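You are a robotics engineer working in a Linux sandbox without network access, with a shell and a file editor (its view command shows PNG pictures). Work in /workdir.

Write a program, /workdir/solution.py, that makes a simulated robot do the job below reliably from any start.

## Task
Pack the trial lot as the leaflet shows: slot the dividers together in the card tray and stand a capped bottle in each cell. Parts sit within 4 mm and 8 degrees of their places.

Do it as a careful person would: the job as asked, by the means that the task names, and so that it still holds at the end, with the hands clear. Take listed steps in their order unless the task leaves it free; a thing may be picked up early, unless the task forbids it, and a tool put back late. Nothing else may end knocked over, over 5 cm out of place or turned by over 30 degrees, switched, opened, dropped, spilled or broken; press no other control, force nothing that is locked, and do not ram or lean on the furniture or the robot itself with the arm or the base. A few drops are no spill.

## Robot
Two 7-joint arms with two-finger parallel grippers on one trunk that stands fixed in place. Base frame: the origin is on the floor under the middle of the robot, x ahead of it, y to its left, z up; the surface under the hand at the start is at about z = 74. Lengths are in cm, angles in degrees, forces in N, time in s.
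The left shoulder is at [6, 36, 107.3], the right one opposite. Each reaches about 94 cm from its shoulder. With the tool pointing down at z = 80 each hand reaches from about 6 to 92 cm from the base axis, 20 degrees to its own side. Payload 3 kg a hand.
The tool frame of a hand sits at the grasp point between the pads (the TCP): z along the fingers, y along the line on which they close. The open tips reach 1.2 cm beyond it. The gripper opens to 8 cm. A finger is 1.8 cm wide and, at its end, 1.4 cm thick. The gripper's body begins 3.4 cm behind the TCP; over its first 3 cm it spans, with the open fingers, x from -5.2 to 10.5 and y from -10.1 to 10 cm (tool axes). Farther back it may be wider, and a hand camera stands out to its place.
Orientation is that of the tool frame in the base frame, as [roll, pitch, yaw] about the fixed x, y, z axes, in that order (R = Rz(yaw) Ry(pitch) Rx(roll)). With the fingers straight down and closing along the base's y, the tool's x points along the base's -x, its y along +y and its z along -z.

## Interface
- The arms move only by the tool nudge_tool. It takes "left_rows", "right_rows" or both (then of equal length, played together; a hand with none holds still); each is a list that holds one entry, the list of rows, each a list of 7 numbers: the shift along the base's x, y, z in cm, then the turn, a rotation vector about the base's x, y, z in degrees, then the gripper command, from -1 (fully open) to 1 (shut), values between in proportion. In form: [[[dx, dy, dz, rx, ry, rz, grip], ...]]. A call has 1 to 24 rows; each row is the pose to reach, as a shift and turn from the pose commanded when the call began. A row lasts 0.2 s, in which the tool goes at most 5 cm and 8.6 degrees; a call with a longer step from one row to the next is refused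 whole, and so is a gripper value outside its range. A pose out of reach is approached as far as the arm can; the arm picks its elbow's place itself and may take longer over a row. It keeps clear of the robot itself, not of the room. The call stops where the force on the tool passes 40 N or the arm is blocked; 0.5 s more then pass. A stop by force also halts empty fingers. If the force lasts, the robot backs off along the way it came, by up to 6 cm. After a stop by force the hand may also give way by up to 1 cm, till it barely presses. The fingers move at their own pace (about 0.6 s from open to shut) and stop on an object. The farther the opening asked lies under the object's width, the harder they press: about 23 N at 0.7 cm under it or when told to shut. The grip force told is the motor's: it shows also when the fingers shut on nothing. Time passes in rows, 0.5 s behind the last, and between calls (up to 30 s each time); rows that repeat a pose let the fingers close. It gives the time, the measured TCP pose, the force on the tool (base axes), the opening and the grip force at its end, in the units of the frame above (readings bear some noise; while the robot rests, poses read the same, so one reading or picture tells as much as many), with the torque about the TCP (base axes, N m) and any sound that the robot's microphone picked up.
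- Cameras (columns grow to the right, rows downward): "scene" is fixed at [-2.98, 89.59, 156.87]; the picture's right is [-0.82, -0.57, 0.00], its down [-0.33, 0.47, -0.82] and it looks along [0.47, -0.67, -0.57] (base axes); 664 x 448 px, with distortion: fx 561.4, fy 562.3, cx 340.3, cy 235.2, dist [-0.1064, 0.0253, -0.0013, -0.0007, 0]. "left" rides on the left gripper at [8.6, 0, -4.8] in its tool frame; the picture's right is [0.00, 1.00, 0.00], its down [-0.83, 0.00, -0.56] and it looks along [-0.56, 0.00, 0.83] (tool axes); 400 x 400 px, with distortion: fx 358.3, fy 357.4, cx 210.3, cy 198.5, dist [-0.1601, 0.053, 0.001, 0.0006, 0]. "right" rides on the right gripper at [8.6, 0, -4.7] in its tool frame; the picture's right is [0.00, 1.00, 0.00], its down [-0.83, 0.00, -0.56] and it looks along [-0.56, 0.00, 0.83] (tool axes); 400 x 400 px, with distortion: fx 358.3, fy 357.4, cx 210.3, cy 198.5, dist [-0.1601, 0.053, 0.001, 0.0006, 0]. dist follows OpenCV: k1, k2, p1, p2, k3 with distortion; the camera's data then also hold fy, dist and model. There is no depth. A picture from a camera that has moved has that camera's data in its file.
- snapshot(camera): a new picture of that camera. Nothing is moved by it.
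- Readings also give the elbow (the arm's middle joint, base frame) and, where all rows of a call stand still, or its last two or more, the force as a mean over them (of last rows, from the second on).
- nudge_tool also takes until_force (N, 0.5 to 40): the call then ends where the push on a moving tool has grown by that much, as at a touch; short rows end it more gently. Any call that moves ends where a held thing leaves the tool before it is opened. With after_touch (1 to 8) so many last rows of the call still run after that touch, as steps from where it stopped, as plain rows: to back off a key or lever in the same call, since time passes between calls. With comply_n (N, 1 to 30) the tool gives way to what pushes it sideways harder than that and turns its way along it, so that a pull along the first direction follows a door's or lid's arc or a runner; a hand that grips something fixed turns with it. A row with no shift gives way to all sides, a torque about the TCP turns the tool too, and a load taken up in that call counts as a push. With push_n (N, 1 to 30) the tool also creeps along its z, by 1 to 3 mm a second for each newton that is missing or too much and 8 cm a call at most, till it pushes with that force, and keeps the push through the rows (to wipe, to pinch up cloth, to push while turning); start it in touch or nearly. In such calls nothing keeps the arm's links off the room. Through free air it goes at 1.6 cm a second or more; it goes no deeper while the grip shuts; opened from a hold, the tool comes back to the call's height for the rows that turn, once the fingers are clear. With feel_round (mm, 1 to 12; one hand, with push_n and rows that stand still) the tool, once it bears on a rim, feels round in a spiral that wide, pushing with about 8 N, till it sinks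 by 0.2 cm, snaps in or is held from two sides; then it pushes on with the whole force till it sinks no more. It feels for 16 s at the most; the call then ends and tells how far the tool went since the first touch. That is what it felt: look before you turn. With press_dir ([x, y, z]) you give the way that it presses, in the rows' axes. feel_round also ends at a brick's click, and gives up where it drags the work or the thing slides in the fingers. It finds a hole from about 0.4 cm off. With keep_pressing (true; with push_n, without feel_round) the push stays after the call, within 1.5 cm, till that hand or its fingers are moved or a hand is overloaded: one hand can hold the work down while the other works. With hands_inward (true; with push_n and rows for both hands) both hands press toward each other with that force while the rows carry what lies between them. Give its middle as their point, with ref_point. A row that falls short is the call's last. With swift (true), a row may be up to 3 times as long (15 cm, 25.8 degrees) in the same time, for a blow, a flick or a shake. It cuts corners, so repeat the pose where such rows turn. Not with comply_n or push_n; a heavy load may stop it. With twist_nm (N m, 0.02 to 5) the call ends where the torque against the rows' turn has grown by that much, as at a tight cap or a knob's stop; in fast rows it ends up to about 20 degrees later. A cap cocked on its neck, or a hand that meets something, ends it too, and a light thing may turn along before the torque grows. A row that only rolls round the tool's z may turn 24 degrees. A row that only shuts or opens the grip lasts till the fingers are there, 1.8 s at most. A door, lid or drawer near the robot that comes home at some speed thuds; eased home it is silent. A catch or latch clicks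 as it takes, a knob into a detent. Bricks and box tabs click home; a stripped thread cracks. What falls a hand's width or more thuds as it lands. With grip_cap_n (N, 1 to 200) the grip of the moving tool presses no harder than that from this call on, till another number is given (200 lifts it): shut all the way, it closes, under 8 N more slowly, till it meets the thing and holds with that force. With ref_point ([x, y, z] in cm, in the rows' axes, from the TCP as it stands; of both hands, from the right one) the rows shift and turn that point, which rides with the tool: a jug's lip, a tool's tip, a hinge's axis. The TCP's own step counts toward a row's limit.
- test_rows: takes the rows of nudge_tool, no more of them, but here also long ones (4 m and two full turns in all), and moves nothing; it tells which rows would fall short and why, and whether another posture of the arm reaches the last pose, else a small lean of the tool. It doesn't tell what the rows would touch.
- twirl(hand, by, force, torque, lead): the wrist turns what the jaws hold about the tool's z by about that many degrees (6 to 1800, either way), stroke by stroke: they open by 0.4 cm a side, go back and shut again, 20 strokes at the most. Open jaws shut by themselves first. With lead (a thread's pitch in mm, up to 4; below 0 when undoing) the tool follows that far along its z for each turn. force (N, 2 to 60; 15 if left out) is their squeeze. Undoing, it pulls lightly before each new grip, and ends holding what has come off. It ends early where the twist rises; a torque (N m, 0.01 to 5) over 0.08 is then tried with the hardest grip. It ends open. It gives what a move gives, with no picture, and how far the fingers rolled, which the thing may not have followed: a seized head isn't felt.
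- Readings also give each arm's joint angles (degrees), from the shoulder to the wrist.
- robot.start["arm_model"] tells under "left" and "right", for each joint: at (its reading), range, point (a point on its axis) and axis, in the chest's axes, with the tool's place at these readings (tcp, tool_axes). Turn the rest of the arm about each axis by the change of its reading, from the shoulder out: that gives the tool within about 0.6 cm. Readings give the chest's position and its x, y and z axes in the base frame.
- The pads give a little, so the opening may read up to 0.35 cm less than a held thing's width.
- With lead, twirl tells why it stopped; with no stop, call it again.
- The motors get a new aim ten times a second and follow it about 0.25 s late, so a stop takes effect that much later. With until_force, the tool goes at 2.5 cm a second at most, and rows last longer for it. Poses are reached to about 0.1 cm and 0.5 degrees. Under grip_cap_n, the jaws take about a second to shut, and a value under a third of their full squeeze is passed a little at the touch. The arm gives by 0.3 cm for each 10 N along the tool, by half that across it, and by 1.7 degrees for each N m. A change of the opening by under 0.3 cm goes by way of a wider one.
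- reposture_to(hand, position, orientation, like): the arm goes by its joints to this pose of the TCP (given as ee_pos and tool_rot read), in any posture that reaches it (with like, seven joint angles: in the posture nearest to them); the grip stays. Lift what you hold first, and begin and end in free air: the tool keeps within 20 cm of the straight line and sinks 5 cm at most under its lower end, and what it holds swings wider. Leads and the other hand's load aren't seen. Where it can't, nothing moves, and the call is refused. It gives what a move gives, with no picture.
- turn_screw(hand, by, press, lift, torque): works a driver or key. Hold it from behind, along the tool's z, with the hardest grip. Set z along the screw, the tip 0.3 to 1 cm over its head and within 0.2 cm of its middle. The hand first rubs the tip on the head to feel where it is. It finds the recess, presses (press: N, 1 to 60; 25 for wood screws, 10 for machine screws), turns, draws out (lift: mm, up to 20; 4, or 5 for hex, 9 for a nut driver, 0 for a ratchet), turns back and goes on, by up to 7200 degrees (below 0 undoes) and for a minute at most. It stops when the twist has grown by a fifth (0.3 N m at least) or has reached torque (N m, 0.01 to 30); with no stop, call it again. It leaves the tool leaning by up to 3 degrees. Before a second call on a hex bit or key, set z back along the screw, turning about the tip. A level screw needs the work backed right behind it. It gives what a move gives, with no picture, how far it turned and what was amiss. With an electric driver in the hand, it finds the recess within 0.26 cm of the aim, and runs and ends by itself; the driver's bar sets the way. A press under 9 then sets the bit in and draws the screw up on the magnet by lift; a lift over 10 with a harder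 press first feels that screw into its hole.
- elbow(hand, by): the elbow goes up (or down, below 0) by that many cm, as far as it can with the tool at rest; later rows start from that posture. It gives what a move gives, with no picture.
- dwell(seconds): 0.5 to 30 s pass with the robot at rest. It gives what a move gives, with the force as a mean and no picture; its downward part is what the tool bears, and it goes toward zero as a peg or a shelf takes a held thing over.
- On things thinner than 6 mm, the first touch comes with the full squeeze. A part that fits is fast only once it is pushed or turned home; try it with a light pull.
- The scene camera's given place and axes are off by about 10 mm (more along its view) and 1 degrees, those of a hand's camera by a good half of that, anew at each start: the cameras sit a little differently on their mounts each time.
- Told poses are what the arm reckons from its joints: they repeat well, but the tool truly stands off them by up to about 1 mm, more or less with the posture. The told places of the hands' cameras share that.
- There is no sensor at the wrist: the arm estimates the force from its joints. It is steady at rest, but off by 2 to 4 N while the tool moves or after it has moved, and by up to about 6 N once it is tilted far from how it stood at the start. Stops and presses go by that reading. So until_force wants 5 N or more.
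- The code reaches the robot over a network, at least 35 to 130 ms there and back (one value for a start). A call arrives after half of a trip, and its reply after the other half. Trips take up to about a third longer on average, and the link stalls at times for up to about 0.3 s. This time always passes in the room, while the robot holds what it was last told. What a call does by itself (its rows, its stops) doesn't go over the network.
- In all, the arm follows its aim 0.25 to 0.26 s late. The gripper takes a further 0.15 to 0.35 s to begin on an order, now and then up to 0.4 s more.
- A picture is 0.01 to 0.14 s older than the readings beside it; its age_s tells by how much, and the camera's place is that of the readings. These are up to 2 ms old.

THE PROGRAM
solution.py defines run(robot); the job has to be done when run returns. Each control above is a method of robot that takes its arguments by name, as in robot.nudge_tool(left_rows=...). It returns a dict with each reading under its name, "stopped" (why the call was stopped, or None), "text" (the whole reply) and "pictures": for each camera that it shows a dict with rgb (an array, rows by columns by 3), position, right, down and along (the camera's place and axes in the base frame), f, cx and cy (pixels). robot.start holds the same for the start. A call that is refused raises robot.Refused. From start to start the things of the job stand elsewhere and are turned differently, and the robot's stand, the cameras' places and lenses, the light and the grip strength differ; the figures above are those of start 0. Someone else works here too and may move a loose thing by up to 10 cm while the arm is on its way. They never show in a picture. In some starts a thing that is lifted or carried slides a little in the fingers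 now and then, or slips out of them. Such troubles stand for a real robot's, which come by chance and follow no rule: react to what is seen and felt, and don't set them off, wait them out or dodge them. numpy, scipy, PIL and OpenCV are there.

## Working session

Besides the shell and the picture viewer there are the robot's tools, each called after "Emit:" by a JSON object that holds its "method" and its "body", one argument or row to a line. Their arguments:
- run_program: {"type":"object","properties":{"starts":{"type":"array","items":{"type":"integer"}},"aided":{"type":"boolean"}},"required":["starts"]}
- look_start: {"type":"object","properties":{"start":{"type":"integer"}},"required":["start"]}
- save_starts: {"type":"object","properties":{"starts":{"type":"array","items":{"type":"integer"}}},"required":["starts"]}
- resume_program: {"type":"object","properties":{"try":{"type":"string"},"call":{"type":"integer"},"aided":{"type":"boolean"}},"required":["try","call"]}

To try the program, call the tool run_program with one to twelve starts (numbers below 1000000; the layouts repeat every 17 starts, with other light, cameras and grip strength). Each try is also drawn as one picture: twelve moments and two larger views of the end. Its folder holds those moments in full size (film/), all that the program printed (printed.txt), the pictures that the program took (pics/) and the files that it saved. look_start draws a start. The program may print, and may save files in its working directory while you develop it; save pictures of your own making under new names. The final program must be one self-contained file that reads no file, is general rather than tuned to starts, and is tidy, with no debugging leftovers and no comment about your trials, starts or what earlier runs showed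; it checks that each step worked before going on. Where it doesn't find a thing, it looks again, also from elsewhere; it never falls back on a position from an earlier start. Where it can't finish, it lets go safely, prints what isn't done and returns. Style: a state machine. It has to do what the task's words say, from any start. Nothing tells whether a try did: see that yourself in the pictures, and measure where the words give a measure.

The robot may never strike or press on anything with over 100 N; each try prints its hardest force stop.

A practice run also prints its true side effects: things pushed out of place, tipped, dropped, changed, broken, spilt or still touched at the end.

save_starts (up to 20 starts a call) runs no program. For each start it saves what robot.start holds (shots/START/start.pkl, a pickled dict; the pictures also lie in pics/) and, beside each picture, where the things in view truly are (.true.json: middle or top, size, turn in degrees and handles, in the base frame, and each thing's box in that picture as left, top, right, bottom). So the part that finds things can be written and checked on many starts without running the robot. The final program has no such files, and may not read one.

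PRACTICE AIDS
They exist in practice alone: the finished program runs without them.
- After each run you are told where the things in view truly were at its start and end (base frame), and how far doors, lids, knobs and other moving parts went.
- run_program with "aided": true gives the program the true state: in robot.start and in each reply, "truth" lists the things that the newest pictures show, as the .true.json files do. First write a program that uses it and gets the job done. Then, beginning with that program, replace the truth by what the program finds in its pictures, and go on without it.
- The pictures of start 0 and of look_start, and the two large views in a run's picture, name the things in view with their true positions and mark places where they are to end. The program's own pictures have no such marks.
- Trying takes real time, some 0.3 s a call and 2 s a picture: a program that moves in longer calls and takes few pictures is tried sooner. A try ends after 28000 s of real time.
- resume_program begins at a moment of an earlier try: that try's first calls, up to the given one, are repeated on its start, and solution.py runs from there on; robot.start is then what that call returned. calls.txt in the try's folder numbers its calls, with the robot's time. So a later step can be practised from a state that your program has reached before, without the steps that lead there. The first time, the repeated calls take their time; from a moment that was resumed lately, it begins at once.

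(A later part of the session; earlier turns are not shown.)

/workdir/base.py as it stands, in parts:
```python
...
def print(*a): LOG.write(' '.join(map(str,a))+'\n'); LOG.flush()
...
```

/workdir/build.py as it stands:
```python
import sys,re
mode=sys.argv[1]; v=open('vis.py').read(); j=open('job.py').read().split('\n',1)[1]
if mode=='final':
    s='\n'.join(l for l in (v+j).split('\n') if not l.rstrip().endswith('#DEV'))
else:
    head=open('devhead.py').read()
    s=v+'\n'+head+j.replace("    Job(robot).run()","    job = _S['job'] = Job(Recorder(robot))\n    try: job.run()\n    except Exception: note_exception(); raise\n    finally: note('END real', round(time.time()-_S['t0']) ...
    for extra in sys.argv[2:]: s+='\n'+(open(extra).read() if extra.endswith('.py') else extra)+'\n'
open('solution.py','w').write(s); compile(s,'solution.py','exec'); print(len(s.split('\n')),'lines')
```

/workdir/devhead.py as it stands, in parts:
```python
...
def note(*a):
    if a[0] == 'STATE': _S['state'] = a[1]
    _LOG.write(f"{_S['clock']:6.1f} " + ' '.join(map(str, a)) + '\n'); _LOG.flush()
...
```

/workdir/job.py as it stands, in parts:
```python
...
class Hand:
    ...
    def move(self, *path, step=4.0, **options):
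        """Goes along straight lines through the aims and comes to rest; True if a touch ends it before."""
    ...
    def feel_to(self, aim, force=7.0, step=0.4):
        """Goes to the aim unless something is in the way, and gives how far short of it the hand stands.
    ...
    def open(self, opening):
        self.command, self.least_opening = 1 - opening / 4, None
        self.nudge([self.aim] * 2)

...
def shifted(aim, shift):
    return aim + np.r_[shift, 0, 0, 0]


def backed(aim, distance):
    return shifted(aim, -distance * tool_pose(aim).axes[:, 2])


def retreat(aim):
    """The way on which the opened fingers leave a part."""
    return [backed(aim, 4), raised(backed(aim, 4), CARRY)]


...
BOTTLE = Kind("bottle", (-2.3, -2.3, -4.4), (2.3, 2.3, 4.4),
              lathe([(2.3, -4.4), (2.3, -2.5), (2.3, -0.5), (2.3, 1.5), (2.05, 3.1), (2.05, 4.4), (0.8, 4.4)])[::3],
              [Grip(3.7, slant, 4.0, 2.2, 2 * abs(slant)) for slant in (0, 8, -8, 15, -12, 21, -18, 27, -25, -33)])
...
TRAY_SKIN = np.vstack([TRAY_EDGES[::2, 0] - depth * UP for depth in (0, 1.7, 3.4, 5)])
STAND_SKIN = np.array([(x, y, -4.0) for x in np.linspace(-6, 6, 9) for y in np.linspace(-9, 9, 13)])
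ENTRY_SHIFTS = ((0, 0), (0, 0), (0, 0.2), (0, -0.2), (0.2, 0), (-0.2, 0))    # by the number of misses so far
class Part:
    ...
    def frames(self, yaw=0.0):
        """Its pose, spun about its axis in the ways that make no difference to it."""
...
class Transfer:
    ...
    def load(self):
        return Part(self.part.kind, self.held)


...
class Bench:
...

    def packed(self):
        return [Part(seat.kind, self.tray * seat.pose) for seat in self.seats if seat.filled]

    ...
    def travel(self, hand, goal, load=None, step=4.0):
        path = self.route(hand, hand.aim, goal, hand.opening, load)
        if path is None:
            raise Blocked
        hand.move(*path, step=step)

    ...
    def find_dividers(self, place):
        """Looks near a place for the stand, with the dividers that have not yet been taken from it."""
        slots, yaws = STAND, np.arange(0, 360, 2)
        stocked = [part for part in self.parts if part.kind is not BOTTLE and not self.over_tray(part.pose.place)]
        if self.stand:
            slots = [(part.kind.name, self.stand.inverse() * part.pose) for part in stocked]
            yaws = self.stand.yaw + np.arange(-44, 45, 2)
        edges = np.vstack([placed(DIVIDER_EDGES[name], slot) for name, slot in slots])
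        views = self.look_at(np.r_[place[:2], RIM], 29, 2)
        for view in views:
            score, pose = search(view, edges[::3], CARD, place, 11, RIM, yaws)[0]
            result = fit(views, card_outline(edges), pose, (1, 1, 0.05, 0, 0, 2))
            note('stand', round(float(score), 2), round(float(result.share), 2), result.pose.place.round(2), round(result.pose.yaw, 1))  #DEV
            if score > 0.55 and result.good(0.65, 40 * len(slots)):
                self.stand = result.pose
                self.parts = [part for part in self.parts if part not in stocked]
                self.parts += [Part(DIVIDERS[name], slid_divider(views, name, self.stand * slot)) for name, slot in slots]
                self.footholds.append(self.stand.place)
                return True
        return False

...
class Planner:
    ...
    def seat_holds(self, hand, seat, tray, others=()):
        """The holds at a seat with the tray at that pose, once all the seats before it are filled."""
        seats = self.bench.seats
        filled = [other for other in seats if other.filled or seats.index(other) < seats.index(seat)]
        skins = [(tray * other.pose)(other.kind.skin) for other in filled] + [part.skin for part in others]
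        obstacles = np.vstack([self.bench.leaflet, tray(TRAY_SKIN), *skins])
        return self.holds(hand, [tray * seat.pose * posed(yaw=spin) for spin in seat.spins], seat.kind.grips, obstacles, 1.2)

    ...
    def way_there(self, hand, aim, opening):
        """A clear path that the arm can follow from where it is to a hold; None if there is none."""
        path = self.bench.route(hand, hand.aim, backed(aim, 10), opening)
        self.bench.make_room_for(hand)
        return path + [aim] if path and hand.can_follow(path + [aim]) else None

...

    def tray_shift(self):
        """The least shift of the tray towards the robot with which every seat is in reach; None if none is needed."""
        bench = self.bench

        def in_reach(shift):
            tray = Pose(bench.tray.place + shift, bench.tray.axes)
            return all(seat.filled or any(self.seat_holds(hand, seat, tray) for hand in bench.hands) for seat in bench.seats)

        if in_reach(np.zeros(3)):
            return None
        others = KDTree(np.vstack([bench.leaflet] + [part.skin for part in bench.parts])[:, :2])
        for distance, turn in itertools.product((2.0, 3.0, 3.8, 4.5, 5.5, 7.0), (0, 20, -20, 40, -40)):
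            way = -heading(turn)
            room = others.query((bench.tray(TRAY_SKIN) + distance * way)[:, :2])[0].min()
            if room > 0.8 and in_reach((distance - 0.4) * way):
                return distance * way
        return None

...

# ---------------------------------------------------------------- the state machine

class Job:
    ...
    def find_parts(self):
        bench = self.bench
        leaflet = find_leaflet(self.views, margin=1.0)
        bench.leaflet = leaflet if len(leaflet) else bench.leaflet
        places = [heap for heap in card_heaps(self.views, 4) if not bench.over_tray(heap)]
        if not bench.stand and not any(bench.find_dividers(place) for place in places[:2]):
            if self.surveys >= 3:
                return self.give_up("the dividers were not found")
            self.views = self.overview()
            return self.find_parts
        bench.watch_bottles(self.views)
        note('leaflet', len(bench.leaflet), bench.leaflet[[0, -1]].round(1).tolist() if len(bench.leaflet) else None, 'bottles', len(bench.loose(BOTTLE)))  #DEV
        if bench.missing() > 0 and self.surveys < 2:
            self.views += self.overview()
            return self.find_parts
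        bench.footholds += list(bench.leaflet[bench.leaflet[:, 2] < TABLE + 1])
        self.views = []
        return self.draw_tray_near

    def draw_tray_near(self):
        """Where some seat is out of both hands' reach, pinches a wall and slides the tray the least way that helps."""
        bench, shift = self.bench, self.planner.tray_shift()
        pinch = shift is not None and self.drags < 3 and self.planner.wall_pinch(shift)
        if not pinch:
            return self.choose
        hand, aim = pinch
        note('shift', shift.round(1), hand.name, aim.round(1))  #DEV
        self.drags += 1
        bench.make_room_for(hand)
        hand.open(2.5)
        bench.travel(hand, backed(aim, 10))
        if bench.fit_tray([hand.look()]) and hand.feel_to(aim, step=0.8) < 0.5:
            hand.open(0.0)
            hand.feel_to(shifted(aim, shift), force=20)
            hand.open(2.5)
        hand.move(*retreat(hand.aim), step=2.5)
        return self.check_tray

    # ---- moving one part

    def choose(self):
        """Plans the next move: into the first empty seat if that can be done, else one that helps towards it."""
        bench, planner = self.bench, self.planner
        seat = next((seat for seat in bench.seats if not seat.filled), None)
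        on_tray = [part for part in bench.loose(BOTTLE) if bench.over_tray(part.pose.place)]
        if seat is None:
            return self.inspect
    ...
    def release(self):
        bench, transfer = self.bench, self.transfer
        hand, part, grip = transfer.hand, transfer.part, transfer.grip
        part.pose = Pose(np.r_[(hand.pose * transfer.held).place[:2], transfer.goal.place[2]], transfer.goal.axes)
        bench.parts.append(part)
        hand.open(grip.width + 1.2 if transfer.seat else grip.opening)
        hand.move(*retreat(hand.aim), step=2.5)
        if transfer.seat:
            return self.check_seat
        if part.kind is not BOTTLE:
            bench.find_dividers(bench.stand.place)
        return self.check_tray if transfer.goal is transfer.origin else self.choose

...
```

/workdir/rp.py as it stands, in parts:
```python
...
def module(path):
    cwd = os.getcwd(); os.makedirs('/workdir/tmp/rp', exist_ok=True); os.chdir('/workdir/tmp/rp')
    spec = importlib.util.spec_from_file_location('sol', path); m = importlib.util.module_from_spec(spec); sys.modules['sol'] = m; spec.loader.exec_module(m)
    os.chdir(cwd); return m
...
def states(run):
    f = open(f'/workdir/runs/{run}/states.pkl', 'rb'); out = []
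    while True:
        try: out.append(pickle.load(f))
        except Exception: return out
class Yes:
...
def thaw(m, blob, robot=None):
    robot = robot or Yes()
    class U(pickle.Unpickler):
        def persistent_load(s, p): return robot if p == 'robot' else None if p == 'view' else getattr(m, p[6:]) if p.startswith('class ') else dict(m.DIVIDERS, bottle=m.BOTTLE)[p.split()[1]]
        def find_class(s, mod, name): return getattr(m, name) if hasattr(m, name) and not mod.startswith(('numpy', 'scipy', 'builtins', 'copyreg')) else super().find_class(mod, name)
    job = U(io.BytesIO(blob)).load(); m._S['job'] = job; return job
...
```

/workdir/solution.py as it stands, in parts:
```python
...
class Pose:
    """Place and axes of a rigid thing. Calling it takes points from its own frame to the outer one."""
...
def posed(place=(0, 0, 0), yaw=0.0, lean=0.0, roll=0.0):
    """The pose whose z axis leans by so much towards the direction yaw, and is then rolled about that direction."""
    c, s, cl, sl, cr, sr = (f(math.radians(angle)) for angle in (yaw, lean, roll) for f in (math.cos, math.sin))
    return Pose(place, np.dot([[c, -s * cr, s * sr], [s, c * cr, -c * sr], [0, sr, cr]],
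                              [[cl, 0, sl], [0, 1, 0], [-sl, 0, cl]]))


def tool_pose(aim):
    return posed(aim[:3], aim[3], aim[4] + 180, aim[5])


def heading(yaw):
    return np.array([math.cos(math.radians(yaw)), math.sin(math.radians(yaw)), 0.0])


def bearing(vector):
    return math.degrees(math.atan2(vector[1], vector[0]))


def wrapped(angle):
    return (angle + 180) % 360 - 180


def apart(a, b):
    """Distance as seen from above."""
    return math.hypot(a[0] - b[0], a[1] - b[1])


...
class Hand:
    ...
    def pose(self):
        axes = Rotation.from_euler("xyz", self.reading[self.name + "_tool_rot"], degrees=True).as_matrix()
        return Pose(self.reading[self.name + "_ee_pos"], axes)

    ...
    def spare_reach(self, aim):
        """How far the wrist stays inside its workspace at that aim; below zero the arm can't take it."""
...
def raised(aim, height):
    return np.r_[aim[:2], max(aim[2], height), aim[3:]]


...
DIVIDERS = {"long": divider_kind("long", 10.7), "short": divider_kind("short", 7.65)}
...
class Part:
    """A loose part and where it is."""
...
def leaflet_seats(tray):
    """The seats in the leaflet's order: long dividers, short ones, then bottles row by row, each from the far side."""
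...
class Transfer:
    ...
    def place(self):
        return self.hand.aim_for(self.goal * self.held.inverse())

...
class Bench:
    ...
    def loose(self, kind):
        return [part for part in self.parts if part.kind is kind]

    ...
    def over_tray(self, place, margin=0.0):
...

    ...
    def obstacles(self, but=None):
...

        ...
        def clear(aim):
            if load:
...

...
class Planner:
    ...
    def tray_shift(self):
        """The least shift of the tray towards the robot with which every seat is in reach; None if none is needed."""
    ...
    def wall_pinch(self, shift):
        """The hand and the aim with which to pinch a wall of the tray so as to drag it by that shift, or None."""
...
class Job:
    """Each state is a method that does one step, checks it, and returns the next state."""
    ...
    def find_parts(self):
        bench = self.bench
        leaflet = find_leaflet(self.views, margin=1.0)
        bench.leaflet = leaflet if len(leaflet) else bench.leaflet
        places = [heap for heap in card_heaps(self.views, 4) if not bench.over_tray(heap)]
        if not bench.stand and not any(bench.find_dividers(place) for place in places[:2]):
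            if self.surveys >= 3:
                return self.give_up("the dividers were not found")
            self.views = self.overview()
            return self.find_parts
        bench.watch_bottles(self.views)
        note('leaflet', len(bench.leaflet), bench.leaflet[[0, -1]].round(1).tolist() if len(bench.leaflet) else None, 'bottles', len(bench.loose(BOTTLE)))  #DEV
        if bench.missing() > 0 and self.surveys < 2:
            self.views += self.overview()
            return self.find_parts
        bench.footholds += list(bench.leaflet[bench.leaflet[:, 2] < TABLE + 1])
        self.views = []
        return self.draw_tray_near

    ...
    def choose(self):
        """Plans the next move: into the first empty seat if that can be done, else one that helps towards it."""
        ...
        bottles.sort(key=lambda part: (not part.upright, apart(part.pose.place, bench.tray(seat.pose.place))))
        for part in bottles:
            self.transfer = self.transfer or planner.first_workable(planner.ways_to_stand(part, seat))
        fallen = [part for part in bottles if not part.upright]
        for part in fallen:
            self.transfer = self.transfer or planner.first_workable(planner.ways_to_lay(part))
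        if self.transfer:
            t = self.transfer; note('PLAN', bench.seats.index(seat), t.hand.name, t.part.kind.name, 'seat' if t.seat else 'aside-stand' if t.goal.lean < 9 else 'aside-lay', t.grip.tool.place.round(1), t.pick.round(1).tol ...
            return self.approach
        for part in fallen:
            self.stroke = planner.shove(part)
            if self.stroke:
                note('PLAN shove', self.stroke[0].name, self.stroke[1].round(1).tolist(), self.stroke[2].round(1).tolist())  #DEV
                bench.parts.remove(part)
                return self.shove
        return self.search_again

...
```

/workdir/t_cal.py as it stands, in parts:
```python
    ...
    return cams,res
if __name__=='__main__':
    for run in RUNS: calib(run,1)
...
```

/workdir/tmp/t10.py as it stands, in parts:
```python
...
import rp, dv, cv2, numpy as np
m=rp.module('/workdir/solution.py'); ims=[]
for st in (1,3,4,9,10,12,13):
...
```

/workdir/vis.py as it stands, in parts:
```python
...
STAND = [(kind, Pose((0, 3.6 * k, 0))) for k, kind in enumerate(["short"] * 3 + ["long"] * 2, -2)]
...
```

```bash
cd /workdir && ls shots | tr '\n' ' '; ls shots/0 shots/0/pics; cat > tmp/t11.py <<'E'
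import json,glob,numpy as np,pickle
lay={}
for d in glob.glob('shots/*'):
    st=int(d.split('/')[1]); T={}
    for f in glob.glob(d+'/**/*.true.json',recursive=True):
        j=json.load(open(f)); j=j if isinstance(j,list) else j.get('things') or list(j.values())[0]
        for t in j: T[(t['name'],tuple(t['centre']))]=t
    lay.setdefault(st%17,list(T.values()))
out={}
for k in sorted(lay):
    T=lay[k]; tr=[t for t in T if 'tray' in t['name']][0]; dv=sorted([t for t in T if 'divider' in t['name']],key=lambda t:t['centre'][0]); B=np.array([t['centre'][:2] for t in T if 'bottle' in t['name']])
    mid=np.mean([t['centre'] for t in dv],0)
    print(k,'tray',tr['centre'][:2],tr['yaw'],'stand',mid[:2].round(0),dv[0]['yaw'],dv[0]['name'][0],len(dv),'bottles',len(B),B.min(0),B.max(0), {t['name'] for t in T}-{'card tray','short divider','long divider','capped bottle'})
    out[k]=dict(tray=(tr['centre'][:2],tr['yaw']),stand=(mid[:2],dv[0]['yaw']),bottles=B)
pickle.dump(out,open('tmp/layouts.pkl','wb'))
E
python3 tmp/t11.py
```

```text
0 1 10 11 12 13 14 15 16 2 3 4 5 6 7 8 9 shots/0:
pics
start.pkl

shots/0/pics:
000_left.json
000_left.png
000_left.true.json
000_right.json
000_right.png
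000_right.true.json
000_scene.json
000_scene.png
000_scene.true.json
0 tray [55.8, -2.1] -76.0 stand [60. 30.] -125.0 s 5 bottles 10 [ 49.2 -54.7] [ 86.3 -14.4] set()
1 tray [62.9, 11.4] -90.0 stand [58. 39.] -80.0 s 5 bottles 10 [ 47.5 -37.4] [85.7 18.2] set()
2 tray [80.8, 5.2] -89.0 stand [71. 32.] -82.0 s 5 bottles 10 [ 52.4 -48.4] [86.4  5.3] set()
3 tray [78.4, 2.6] -178.0 stand [77. 24.] -88.0 s 5 bottles 10 [ 52.8 -55.9] [90.3  7.5] set()
4 tray [51.7, 0.5] -120.0 stand [41. 29.] -83.0 s 5 bottles 10 [ 32.  -47.3] [ 81.3 -12.5] set()
5 tray [58.9, 5.7] -95.0 stand [67. 36.] -61.0 s 5 bottles 10 [ 40.7 -46.7] [86.4  5.5] set()
6 tray [47.8, 17.7] 172.0 stand [61. 43.] -86.0 s 5 bottles 10 [ 36.6 -37.9] [72.3  6.5] set()
7 tray [57.0, 3.4] 91.0 stand [51. 28.] -65.0 s 5 bottles 10 [ 38.  -47.1] [70.2  6.9] set()
8 tray [60.8, 9.5] -113.0 stand [56. 37.] -57.0 s 4 bottles 11 [ 40.2 -44.8] [76.9 11.8] set()
9 tray [57.1, 11.6] 89.0 stand [66. 43.] -94.0 s 5 bottles 10 [ 42.1 -34.8] [81.1 19. ] set()
10 tray [63.0, 6.4] 93.0 stand [54. 34.] -63.0 s 5 bottles 10 [ 40.1 -29.9] [89.  14.3] set()
11 tray [59.8, 17.2] 15.0 stand [60. 42.] -126.0 s 5 bottles 10 [ 44.7 -37.3] [85.6  1. ] set()
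12 tray [60.2, 6.9] -177.0 stand [64. 35.] -74.0 s 5 bottles 10 [ 40.1 -45.7] [ 86.1 -15.7] set()
13 tray [45.0, -3.3] -7.0 stand [49. 28.] -70.0 s 5 bottles 10 [ 33.2 -46. ] [70.4  3.7] set()
14 tray [58.9, -2.7] -97.0 stand [51. 29.] -54.0 s 5 bottles 10 [ 40.2 -54.3] [76.2 -0.7] set()
15 tray [64.0, -10.0] -90.0 stand [56. 24.] -92.0 s 5 bottles 10 [ 46.2 -60.6] [87.5  0.8] set()
16 tray [59.4, 10.9] -13.0 stand [56. 40.] -75.0 s 5 bottles 10 [ 39.  -40.1] [78.  7.] set()
```

```bash
cd /workdir && cat > mc.py <<'E'
"""offline planner test on made-up layouts: python3 mc.py full|drop FIRST COUNT"""
import sys,time; sys.path.insert(0,'/workdir')
import rp, numpy as np
from scipy.spatial import KDTree
m=rp.module('/workdir/solution.py'); np.set_printoptions(suppress=True,precision=1)
BLOB=[s for s in rp.states('011_start12') if s[2]=='draw_tray_near'][-1][3]
LOG=[]; m.note=lambda *a: LOG.append(' '.join(map(str,a)))
def put(h,aim):
    h.reading=dict(h.reading); t=m.tool_pose(aim); h.reading[h.name+'_ee_pos']=t.place; h.reading[h.name+'_tool_rot']=m.Rotation.from_matrix(t.axes).as_euler('xyz',degrees=True)
m.Hand.move=lambda h,*p,**k: put(h,p[-1])
m.Hand.can_follow=lambda h,path: all(h.spare_reach(a)>-0.5 for a in path)
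def leaflet(pose,margin=1.0):
    heights,half=np.arange(0,27.5,1.5),21+margin
    return pose([(0.577*z-margin,y,z) for z in heights for y in np.linspace(-half,half,30)]+[(x,y,z) for z in heights for y in (-half,half) for x in np.arange(0.577*z,16,1.5)])
def layout(seed):
    r=np.random.default_rng(seed); U=r.uniform
    job=rp.thaw(m,BLOB); fresh=m.Job.__new__(m.Job)
    job.drags=job.sought=job.searches=job.moves=job.setbacks=0; b=job.bench
    for h in b.hands: h.rest=np.array([34.,58*h.side,106,0,0,0]); put(h,h.rest)
    while True:
        x0=r.choice([U(27,47),U(33,41)]); foot=x0+U(45,49); ty=U(-10,18)
        L=leaflet(m.posed((foot,ty+U(-13,8),74),U(-8,10)))
        b.tray=m.posed((x0+U(18,34),ty,m.RIM),r.choice([0,90])+np.clip(r.normal(0,14),-35,35))
        b.stand=m.posed((b.tray.place[0]+U(-10,13),ty+U(21,34),80.62),U(-126,-54))
        div=[m.Part(m.DIVIDERS[n],b.stand*s) for n,s in m.STAND]; D=np.vstack([p.skin for p in div]); T=b.tray(m.TRAY_SKIN); Lf=L[L[:,2]<80]
        dist=lambda a,c: KDTree(a[:,:2]).query(c[:,:2])[0].min()
        if dist(D,T)>3 and dist(T,Lf)>3.5 and dist(D,Lf)>3 and D[:,0].min()>x0+2: break
    b.leaflet=L; b.parts=div; fixed=np.vstack([D,T,L[L[:,2]<84]]); pts=[]
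    while len(pts)<12:
        p=np.array([x0+U(5,50),ty+r.choice([U(-58,-12),U(-58,-12),U(-40,8)]),78.4])
        inside=p[0]>foot-3 and L[:,1].min()-3<p[1]
        if b.over_tray(p) or inside or dist(fixed,p[None])<4.8 or np.hypot(p[0]-6,p[1]+36)>85 or any(m.apart(p,q)<7.9 for q in pts): continue
        pts.append(p)
    b.parts+=[m.Part(m.BOTTLE,m.Pose(p)) for p in pts]; b.seats=m.leaflet_seats(b.tray)
    b.footholds=list(b.tray(m.TRAY_SOLID))+[b.stand.place]+pts+list(L[L[:,2]<75]); job.x0=x0
    return job,r
def play(job,limit=40):
    b=job.bench; extra=[]
    for _ in range(limit):
        st=job.choose().__name__
        if st=='inspect': return 'ok',extra
        if st=='approach':
            t=job.transfer; t.part.pose=t.goal; put(t.hand,m.raised(t.place,m.CARRY))
            if t.seat: t.seat.filled=True; b.parts.remove(t.part)
            else: extra.append('stand' if t.goal.lean<9 else 'lay')
        elif st=='shove':
            h,s,e=job.stroke; p=job.last; d=(e-s)[:3]; way=d/np.linalg.norm(d); p.pose=m.Pose(e[:3]*(1,1,0)+way*5.6+(0,0,76.35),p.pose.axes); b.parts.append(p); extra.append('shove')
        else: return st,extra
    return 'loop',extra
def drag(job):
    b=job.bench; sh=job.planner.tray_shift()
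    if sh is None: return ''
    if not job.planner.wall_pinch(sh): return 'NOPINCH'
    b.tray=m.Pose(b.tray.place+sh,b.tray.axes); return f'shift {np.linalg.norm(sh):.1f}'
def dropped(seed):
    job,r=layout(seed); b=job.bench; drag(job); bottles=b.loose(m.BOTTLE); src=bottles[r.integers(12)].pose.place; b.parts=[]
    for s in b.seats[:-1]: s.filled=True
    tree=KDTree(b.obstacles()); 
    while True:
        yaw=r.uniform(0,360); p=m.Part(m.BOTTLE,m.posed((src[0],src[1],76.35)+m.heading(yaw)*r.uniform(-6,6)+m.heading(yaw+90)*r.uniform(-3,3),yaw,90))
        free=lambda q: tree.query(q.skin)[0].min()>0.5 and not b.over_tray(q.pose.place) and tree.query(q.pose.place)[0]>2.4
        if free(p): break
    way=m.heading(yaw+r.choice([90,-90]))
    for _ in range(int(r.uniform(0,18)*2)):
        q=m.Part(m.BOTTLE,m.Pose(p.pose.place+0.5*way,p.pose.axes))
        if not free(q) or not job.x0+1<q.pose.place[0]<job.x0+62: break
        p=q
    b.parts=[p]; job.last=p; return job,p
if __name__=='__main__':
  mode,first,count=sys.argv[1],int(sys.argv[2]),int(sys.argv[3]); tally={}
  for seed in range(first,first+count):
    t0=time.time(); LOG.clear()
    if mode=='full':
        job,r=layout(seed); b=job.bench; d=drag(job); res,extra=play(job)
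        info=f"{d} tray {b.tray.place[:2]} {m.wrapped(b.tray.yaw):.0f} stand {b.stand.place[:2]} {m.wrapped(b.stand.yaw):.0f} seat {sum(s.filled for s in b.seats)} left {[p.pose.place[:2].round().tolist() for p in b.parts][:3]}"
    else:
        job,p=dropped(seed); b=job.bench; gap=lambda pts: KDTree(pts).query(p.skin)[0].min()
        info=f"at {p.pose.place[:2]} dir {m.bearing(p.pose.axes[:,2]):.0f} tray gap {gap(b.tray(m.TRAY_SKIN)):.1f} leaflet gap {gap(b.leaflet):.1f}"; res,extra=play(job,8)
    key=(res,*extra[:3]); tally[key]=tally.get(key,0)+1
    if res!='ok': print(seed,res,extra[:5],info,f'{time.time()-t0:.0f}s',flush=True)
  print(tally)
E
cp solution.py tmp/sol_mc.py; (OMP_NUM_THREADS=1 timeout 560 python3 mc.py full 0 40 > tmp/mc_full.txt 2>&1 &); OMP_NUM_THREADS=1 timeout 500 python3 mc.py drop 0 150 > tmp/mc_drop.txt 2>&1; sleep 20; cut -c1-200 tmp/mc_full.txt tmp/mc_drop.txt
```

```text
35 search_again []  tray [69.2 -7.3] 82 stand [80.  24.3] -114 seat 1 left [[73.0, 27.0], [77.0, 26.0], [80.0, 24.0]] 0s
36 search_again []  tray [73.2 -3.5] -19 stand [80.4 27.1] -108 seat 1 left [[74.0, 29.0], [77.0, 28.0], [80.0, 27.0]] 0s
1 search_again [] at [81.6 -2.7] dir 77 tray gap 5.1 leaflet gap 0.7 1s
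13 search_again ['shove'] at [ 92.2 -33.5] dir 70 tray gap 24.6 leaflet gap 5.8 1s
41 search_again [] at [82.7 -1. ] dir -50 tray gap 4.2 leaflet gap 0.7 1s
43 search_again [] at [78.2 -2. ] dir -72 tray gap 8.6 leaflet gap 0.7 1s
74 search_again [] at [100.4 -43.8] dir -152 tray gap 38.7 leaflet gap 17.2 1s
107 search_again [] at [ 92.8 -35.1] dir 118 tray gap 25.1 leaflet gap 4.7 1s
108 search_again [] at [102.  -37.9] dir 85 tray gap 32.1 leaflet gap 7.1 1s
{('ok', 'stand'): 116, ('search_again',): 6, ('ok', 'lay', 'stand'): 24, ('search_again', 'shove'): 1, ('ok', 'shove', 'lay', 'stand'): 3}
```

```bash
cd /workdir && cut -c1-300 tmp/mc_full.txt; python3 - <<'E'
def rep(a,b):
    global s
    assert s.count(a)==1,(s.count(a),a); s=s.replace(a,b)
s=open('job.py').read()
a=s.index("    def tray_shift"); b=s.index("# ---------------------------------------------------------------- the state machine")
s=s[:a]+'''    def drag(self, in_reach, body, cards, others):
        """The least slide of a thing towards the robot that brings it into reach, as (hand, aim, shift), or None.

        The thing's surface is the points body, it may be pinched by one of the cards, and the others stay put."""
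        bench, room = self.bench, KDTree(others[:, :2])
        slides = itertools.product((2.0, 3.0, 3.8, 4.5, 5.5, 7.0), (0, 20, -20, 40, -40))
        for distance, turn in [] if in_reach(np.zeros(3)) else slides:
            shift, pinches = -distance * heading(turn), []
            if room.query((body + shift)[:, :2])[0].min() < 0.8 or not in_reach(shift + 0.4 * heading(turn)):
                continue
            obstacles = np.vstack([others - share * shift for share in (0, 0.5, 1)] + [part.skin for part in bench.packed()])
            for hand, card in itertools.product(bench.hands, cards):
                holds = self.holds(hand, card.frames(), card.kind.grips, obstacles)
                pinches += [(grip.cost + cost - card.pose.place @ shift, hand, aim)
                            for grip in holds for cost, _, aim in holds[grip]]
            for _, hand, aim in sorted(pinches, key=lambda pinch: pinch[0])[:10]:
                if self.way_there(hand, aim, 2.2):
                    return hand, aim, shift
        return None

    def tray_drag(self):
        bench = self.bench

        def in_reach(shift):
            tray = Pose(shift) * bench.tray
            return all(seat.filled or any(self.seat_holds(hand, seat, tray) for hand in bench.hands) for seat in bench.seats)

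        walls = [Part(DIVIDERS["short"], bench.tray * wall) for wall in TRAY_WALLS]
        return self.drag(in_reach, bench.tray(TRAY_SKIN), walls, np.vstack([bench.leaflet] + [part.skin for part in bench.parts]))

    def stand_drag(self):
        bench, dividers = self.bench, self.bench.stocked()

        def in_reach(shift):
            moved = [Part(part.kind, Pose(shift) * part.pose) for part in dividers]
            return np.linalg.norm(shift) < 4.2 and all(
                any(self.holds(hand, part.frames(), part.kind.grips[:1], bench.leaflet) for hand in bench.hands) for part in moved)

        others = np.vstack([bench.leaflet, bench.tray(TRAY_SKIN)] + [part.skin for part in bench.loose(BOTTLE)])
        return dividers and self.drag(in_reach, np.vstack([part.skin for part in dividers]), dividers, others)


'''+s[b:]
a=s.index("    def draw_tray_near"); b=s.index("    # ---- moving one part")
s=s[:a]+'''    def draw_near(self):
        """Where a seat or a divider is out of reach, slides the tray or the stand the least way that helps."""
        bench = self.bench
        drag = self.drags < 4 and (self.planner.tray_drag() or self.planner.stand_drag())
        if not drag:
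            return self.choose
        hand, aim, shift = drag
        note('shift', shift.round(1), hand.name, aim.round(1))  #DEV
        self.drags += 1
        hand.open(2.2)
        bench.travel(hand, backed(aim, 10))
        if hand.feel_to(aim, step=0.8) < 0.5:
            hand.open(0.0)
            hand.feel_to(shifted(aim, shift), force=20)
            hand.open(2.2)
        hand.move(*retreat(hand.aim), step=2.5)
        if not bench.over_tray(aim[:3], 1.0):
            bench.find_dividers(bench.stand.place + shift)
        return self.check_tray

'''+s[b:]
s=s.replace("self.draw_tray_near","self.draw_near")
rep('''STAND_SKIN =''','''TRAY_WALLS = [posed((10.7 * k, 0, 0), 90) for k in (1, -1)] + [Pose((x, y, 0)) for x in (2.6, -2.6) for y in (7.9, -7.9)]
STAND_SKIN =''')
rep('''        stocked = [part for part in self.parts if part.kind is not BOTTLE and not self.over_tray(part.pose.place)]
''','')
rep("        slots, yaws = STAND, np.arange(0, 360, 2)\n","        slots, yaws, stocked = STAND, np.arange(0, 360, 2), self.stocked()\n")
rep('''    def packed(self):''','''    def stocked(self):
        """The dividers that are still in their stand."""
        return [part for part in self.parts if part.kind is not BOTTLE and not self.over_tray(part.pose.place)]

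    def packed(self):''')
rep('''        if part.kind is not BOTTLE:
            bench.find_dividers(bench.stand.place)
        return self.check_tray if transfer.goal''','''        if part in bench.stocked():
            bench.find_dividers(bench.stand.place)
        return self.check_tray if transfer.goal''')
open('job.py','w').write(s)
s=open('mc.py').read()
a=s.index("def drag("); b=s.index("def dropped")
s=s[:a]+'''def drag(job):
    b=job.bench; out=''
    d=job.planner.tray_drag()
    if d: b.tray=m.Pose(d[2])*b.tray; out+=f'tray shift {np.linalg.norm(d[2]):.1f} '
    d=job.planner.stand_drag()
    if d:
        b.stand=m.Pose(d[2])*b.stand; out+=f'stand shift {np.linalg.norm(d[2]):.1f}'
        for p in b.stocked(): p.pose=m.Pose(d[2])*p.pose
    return out
'''+s[b:]
s=s.replace("job.drags=job.sought=job.searches","job.drags=job.searches").replace("    b=job.bench; extra=[]\n","    b=job.bench; extra=[]; job.sought=0\n")
s=s.replace("res,extra=play(job)\n","res,extra=play(job); extra=[d]*bool(d)+extra\n")
open('mc.py','w').write(s)
E
python3 build.py dev; (OMP_NUM_THREADS=1 nohup python3 mc.py full 35 100 > tmp/mc_full.txt 2>&1 &) ; sleep 5
```

```text
35 search_again []  tray [69.2 -7.3] 82 stand [80.  24.3] -114 seat 1 left [[73.0, 27.0], [77.0, 26.0], [80.0, 24.0]] 0s
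36 search_again []  tray [73.2 -3.5] -19 stand [80.4 27.1] -108 seat 1 left [[74.0, 29.0], [77.0, 28.0], [80.0, 27.0]] 0s
{('ok',): 38, ('search_again',): 2}
1678 lines
```

```bash
cd /workdir && cat tmp/mc_full.txt | tail -30 && ps aux | grep mc.py | head -3 && wc -l vis.py job.py solution.py
```

```text
36 search_again ['stand shift 3.8'] stand shift 3.8 tray [73.2 -3.5] -19 stand [76.6 27.1] -108 seat 2 left [[70.0, 29.0], [73.0, 28.0], [77.0, 27.0]] 0s
agent     4386  0.0  0.0   4320  2656 ?        S    22:01   0:00 grep mc.py
   506 vis.py
  1111 job.py
  1677 solution.py
  3294 total
```

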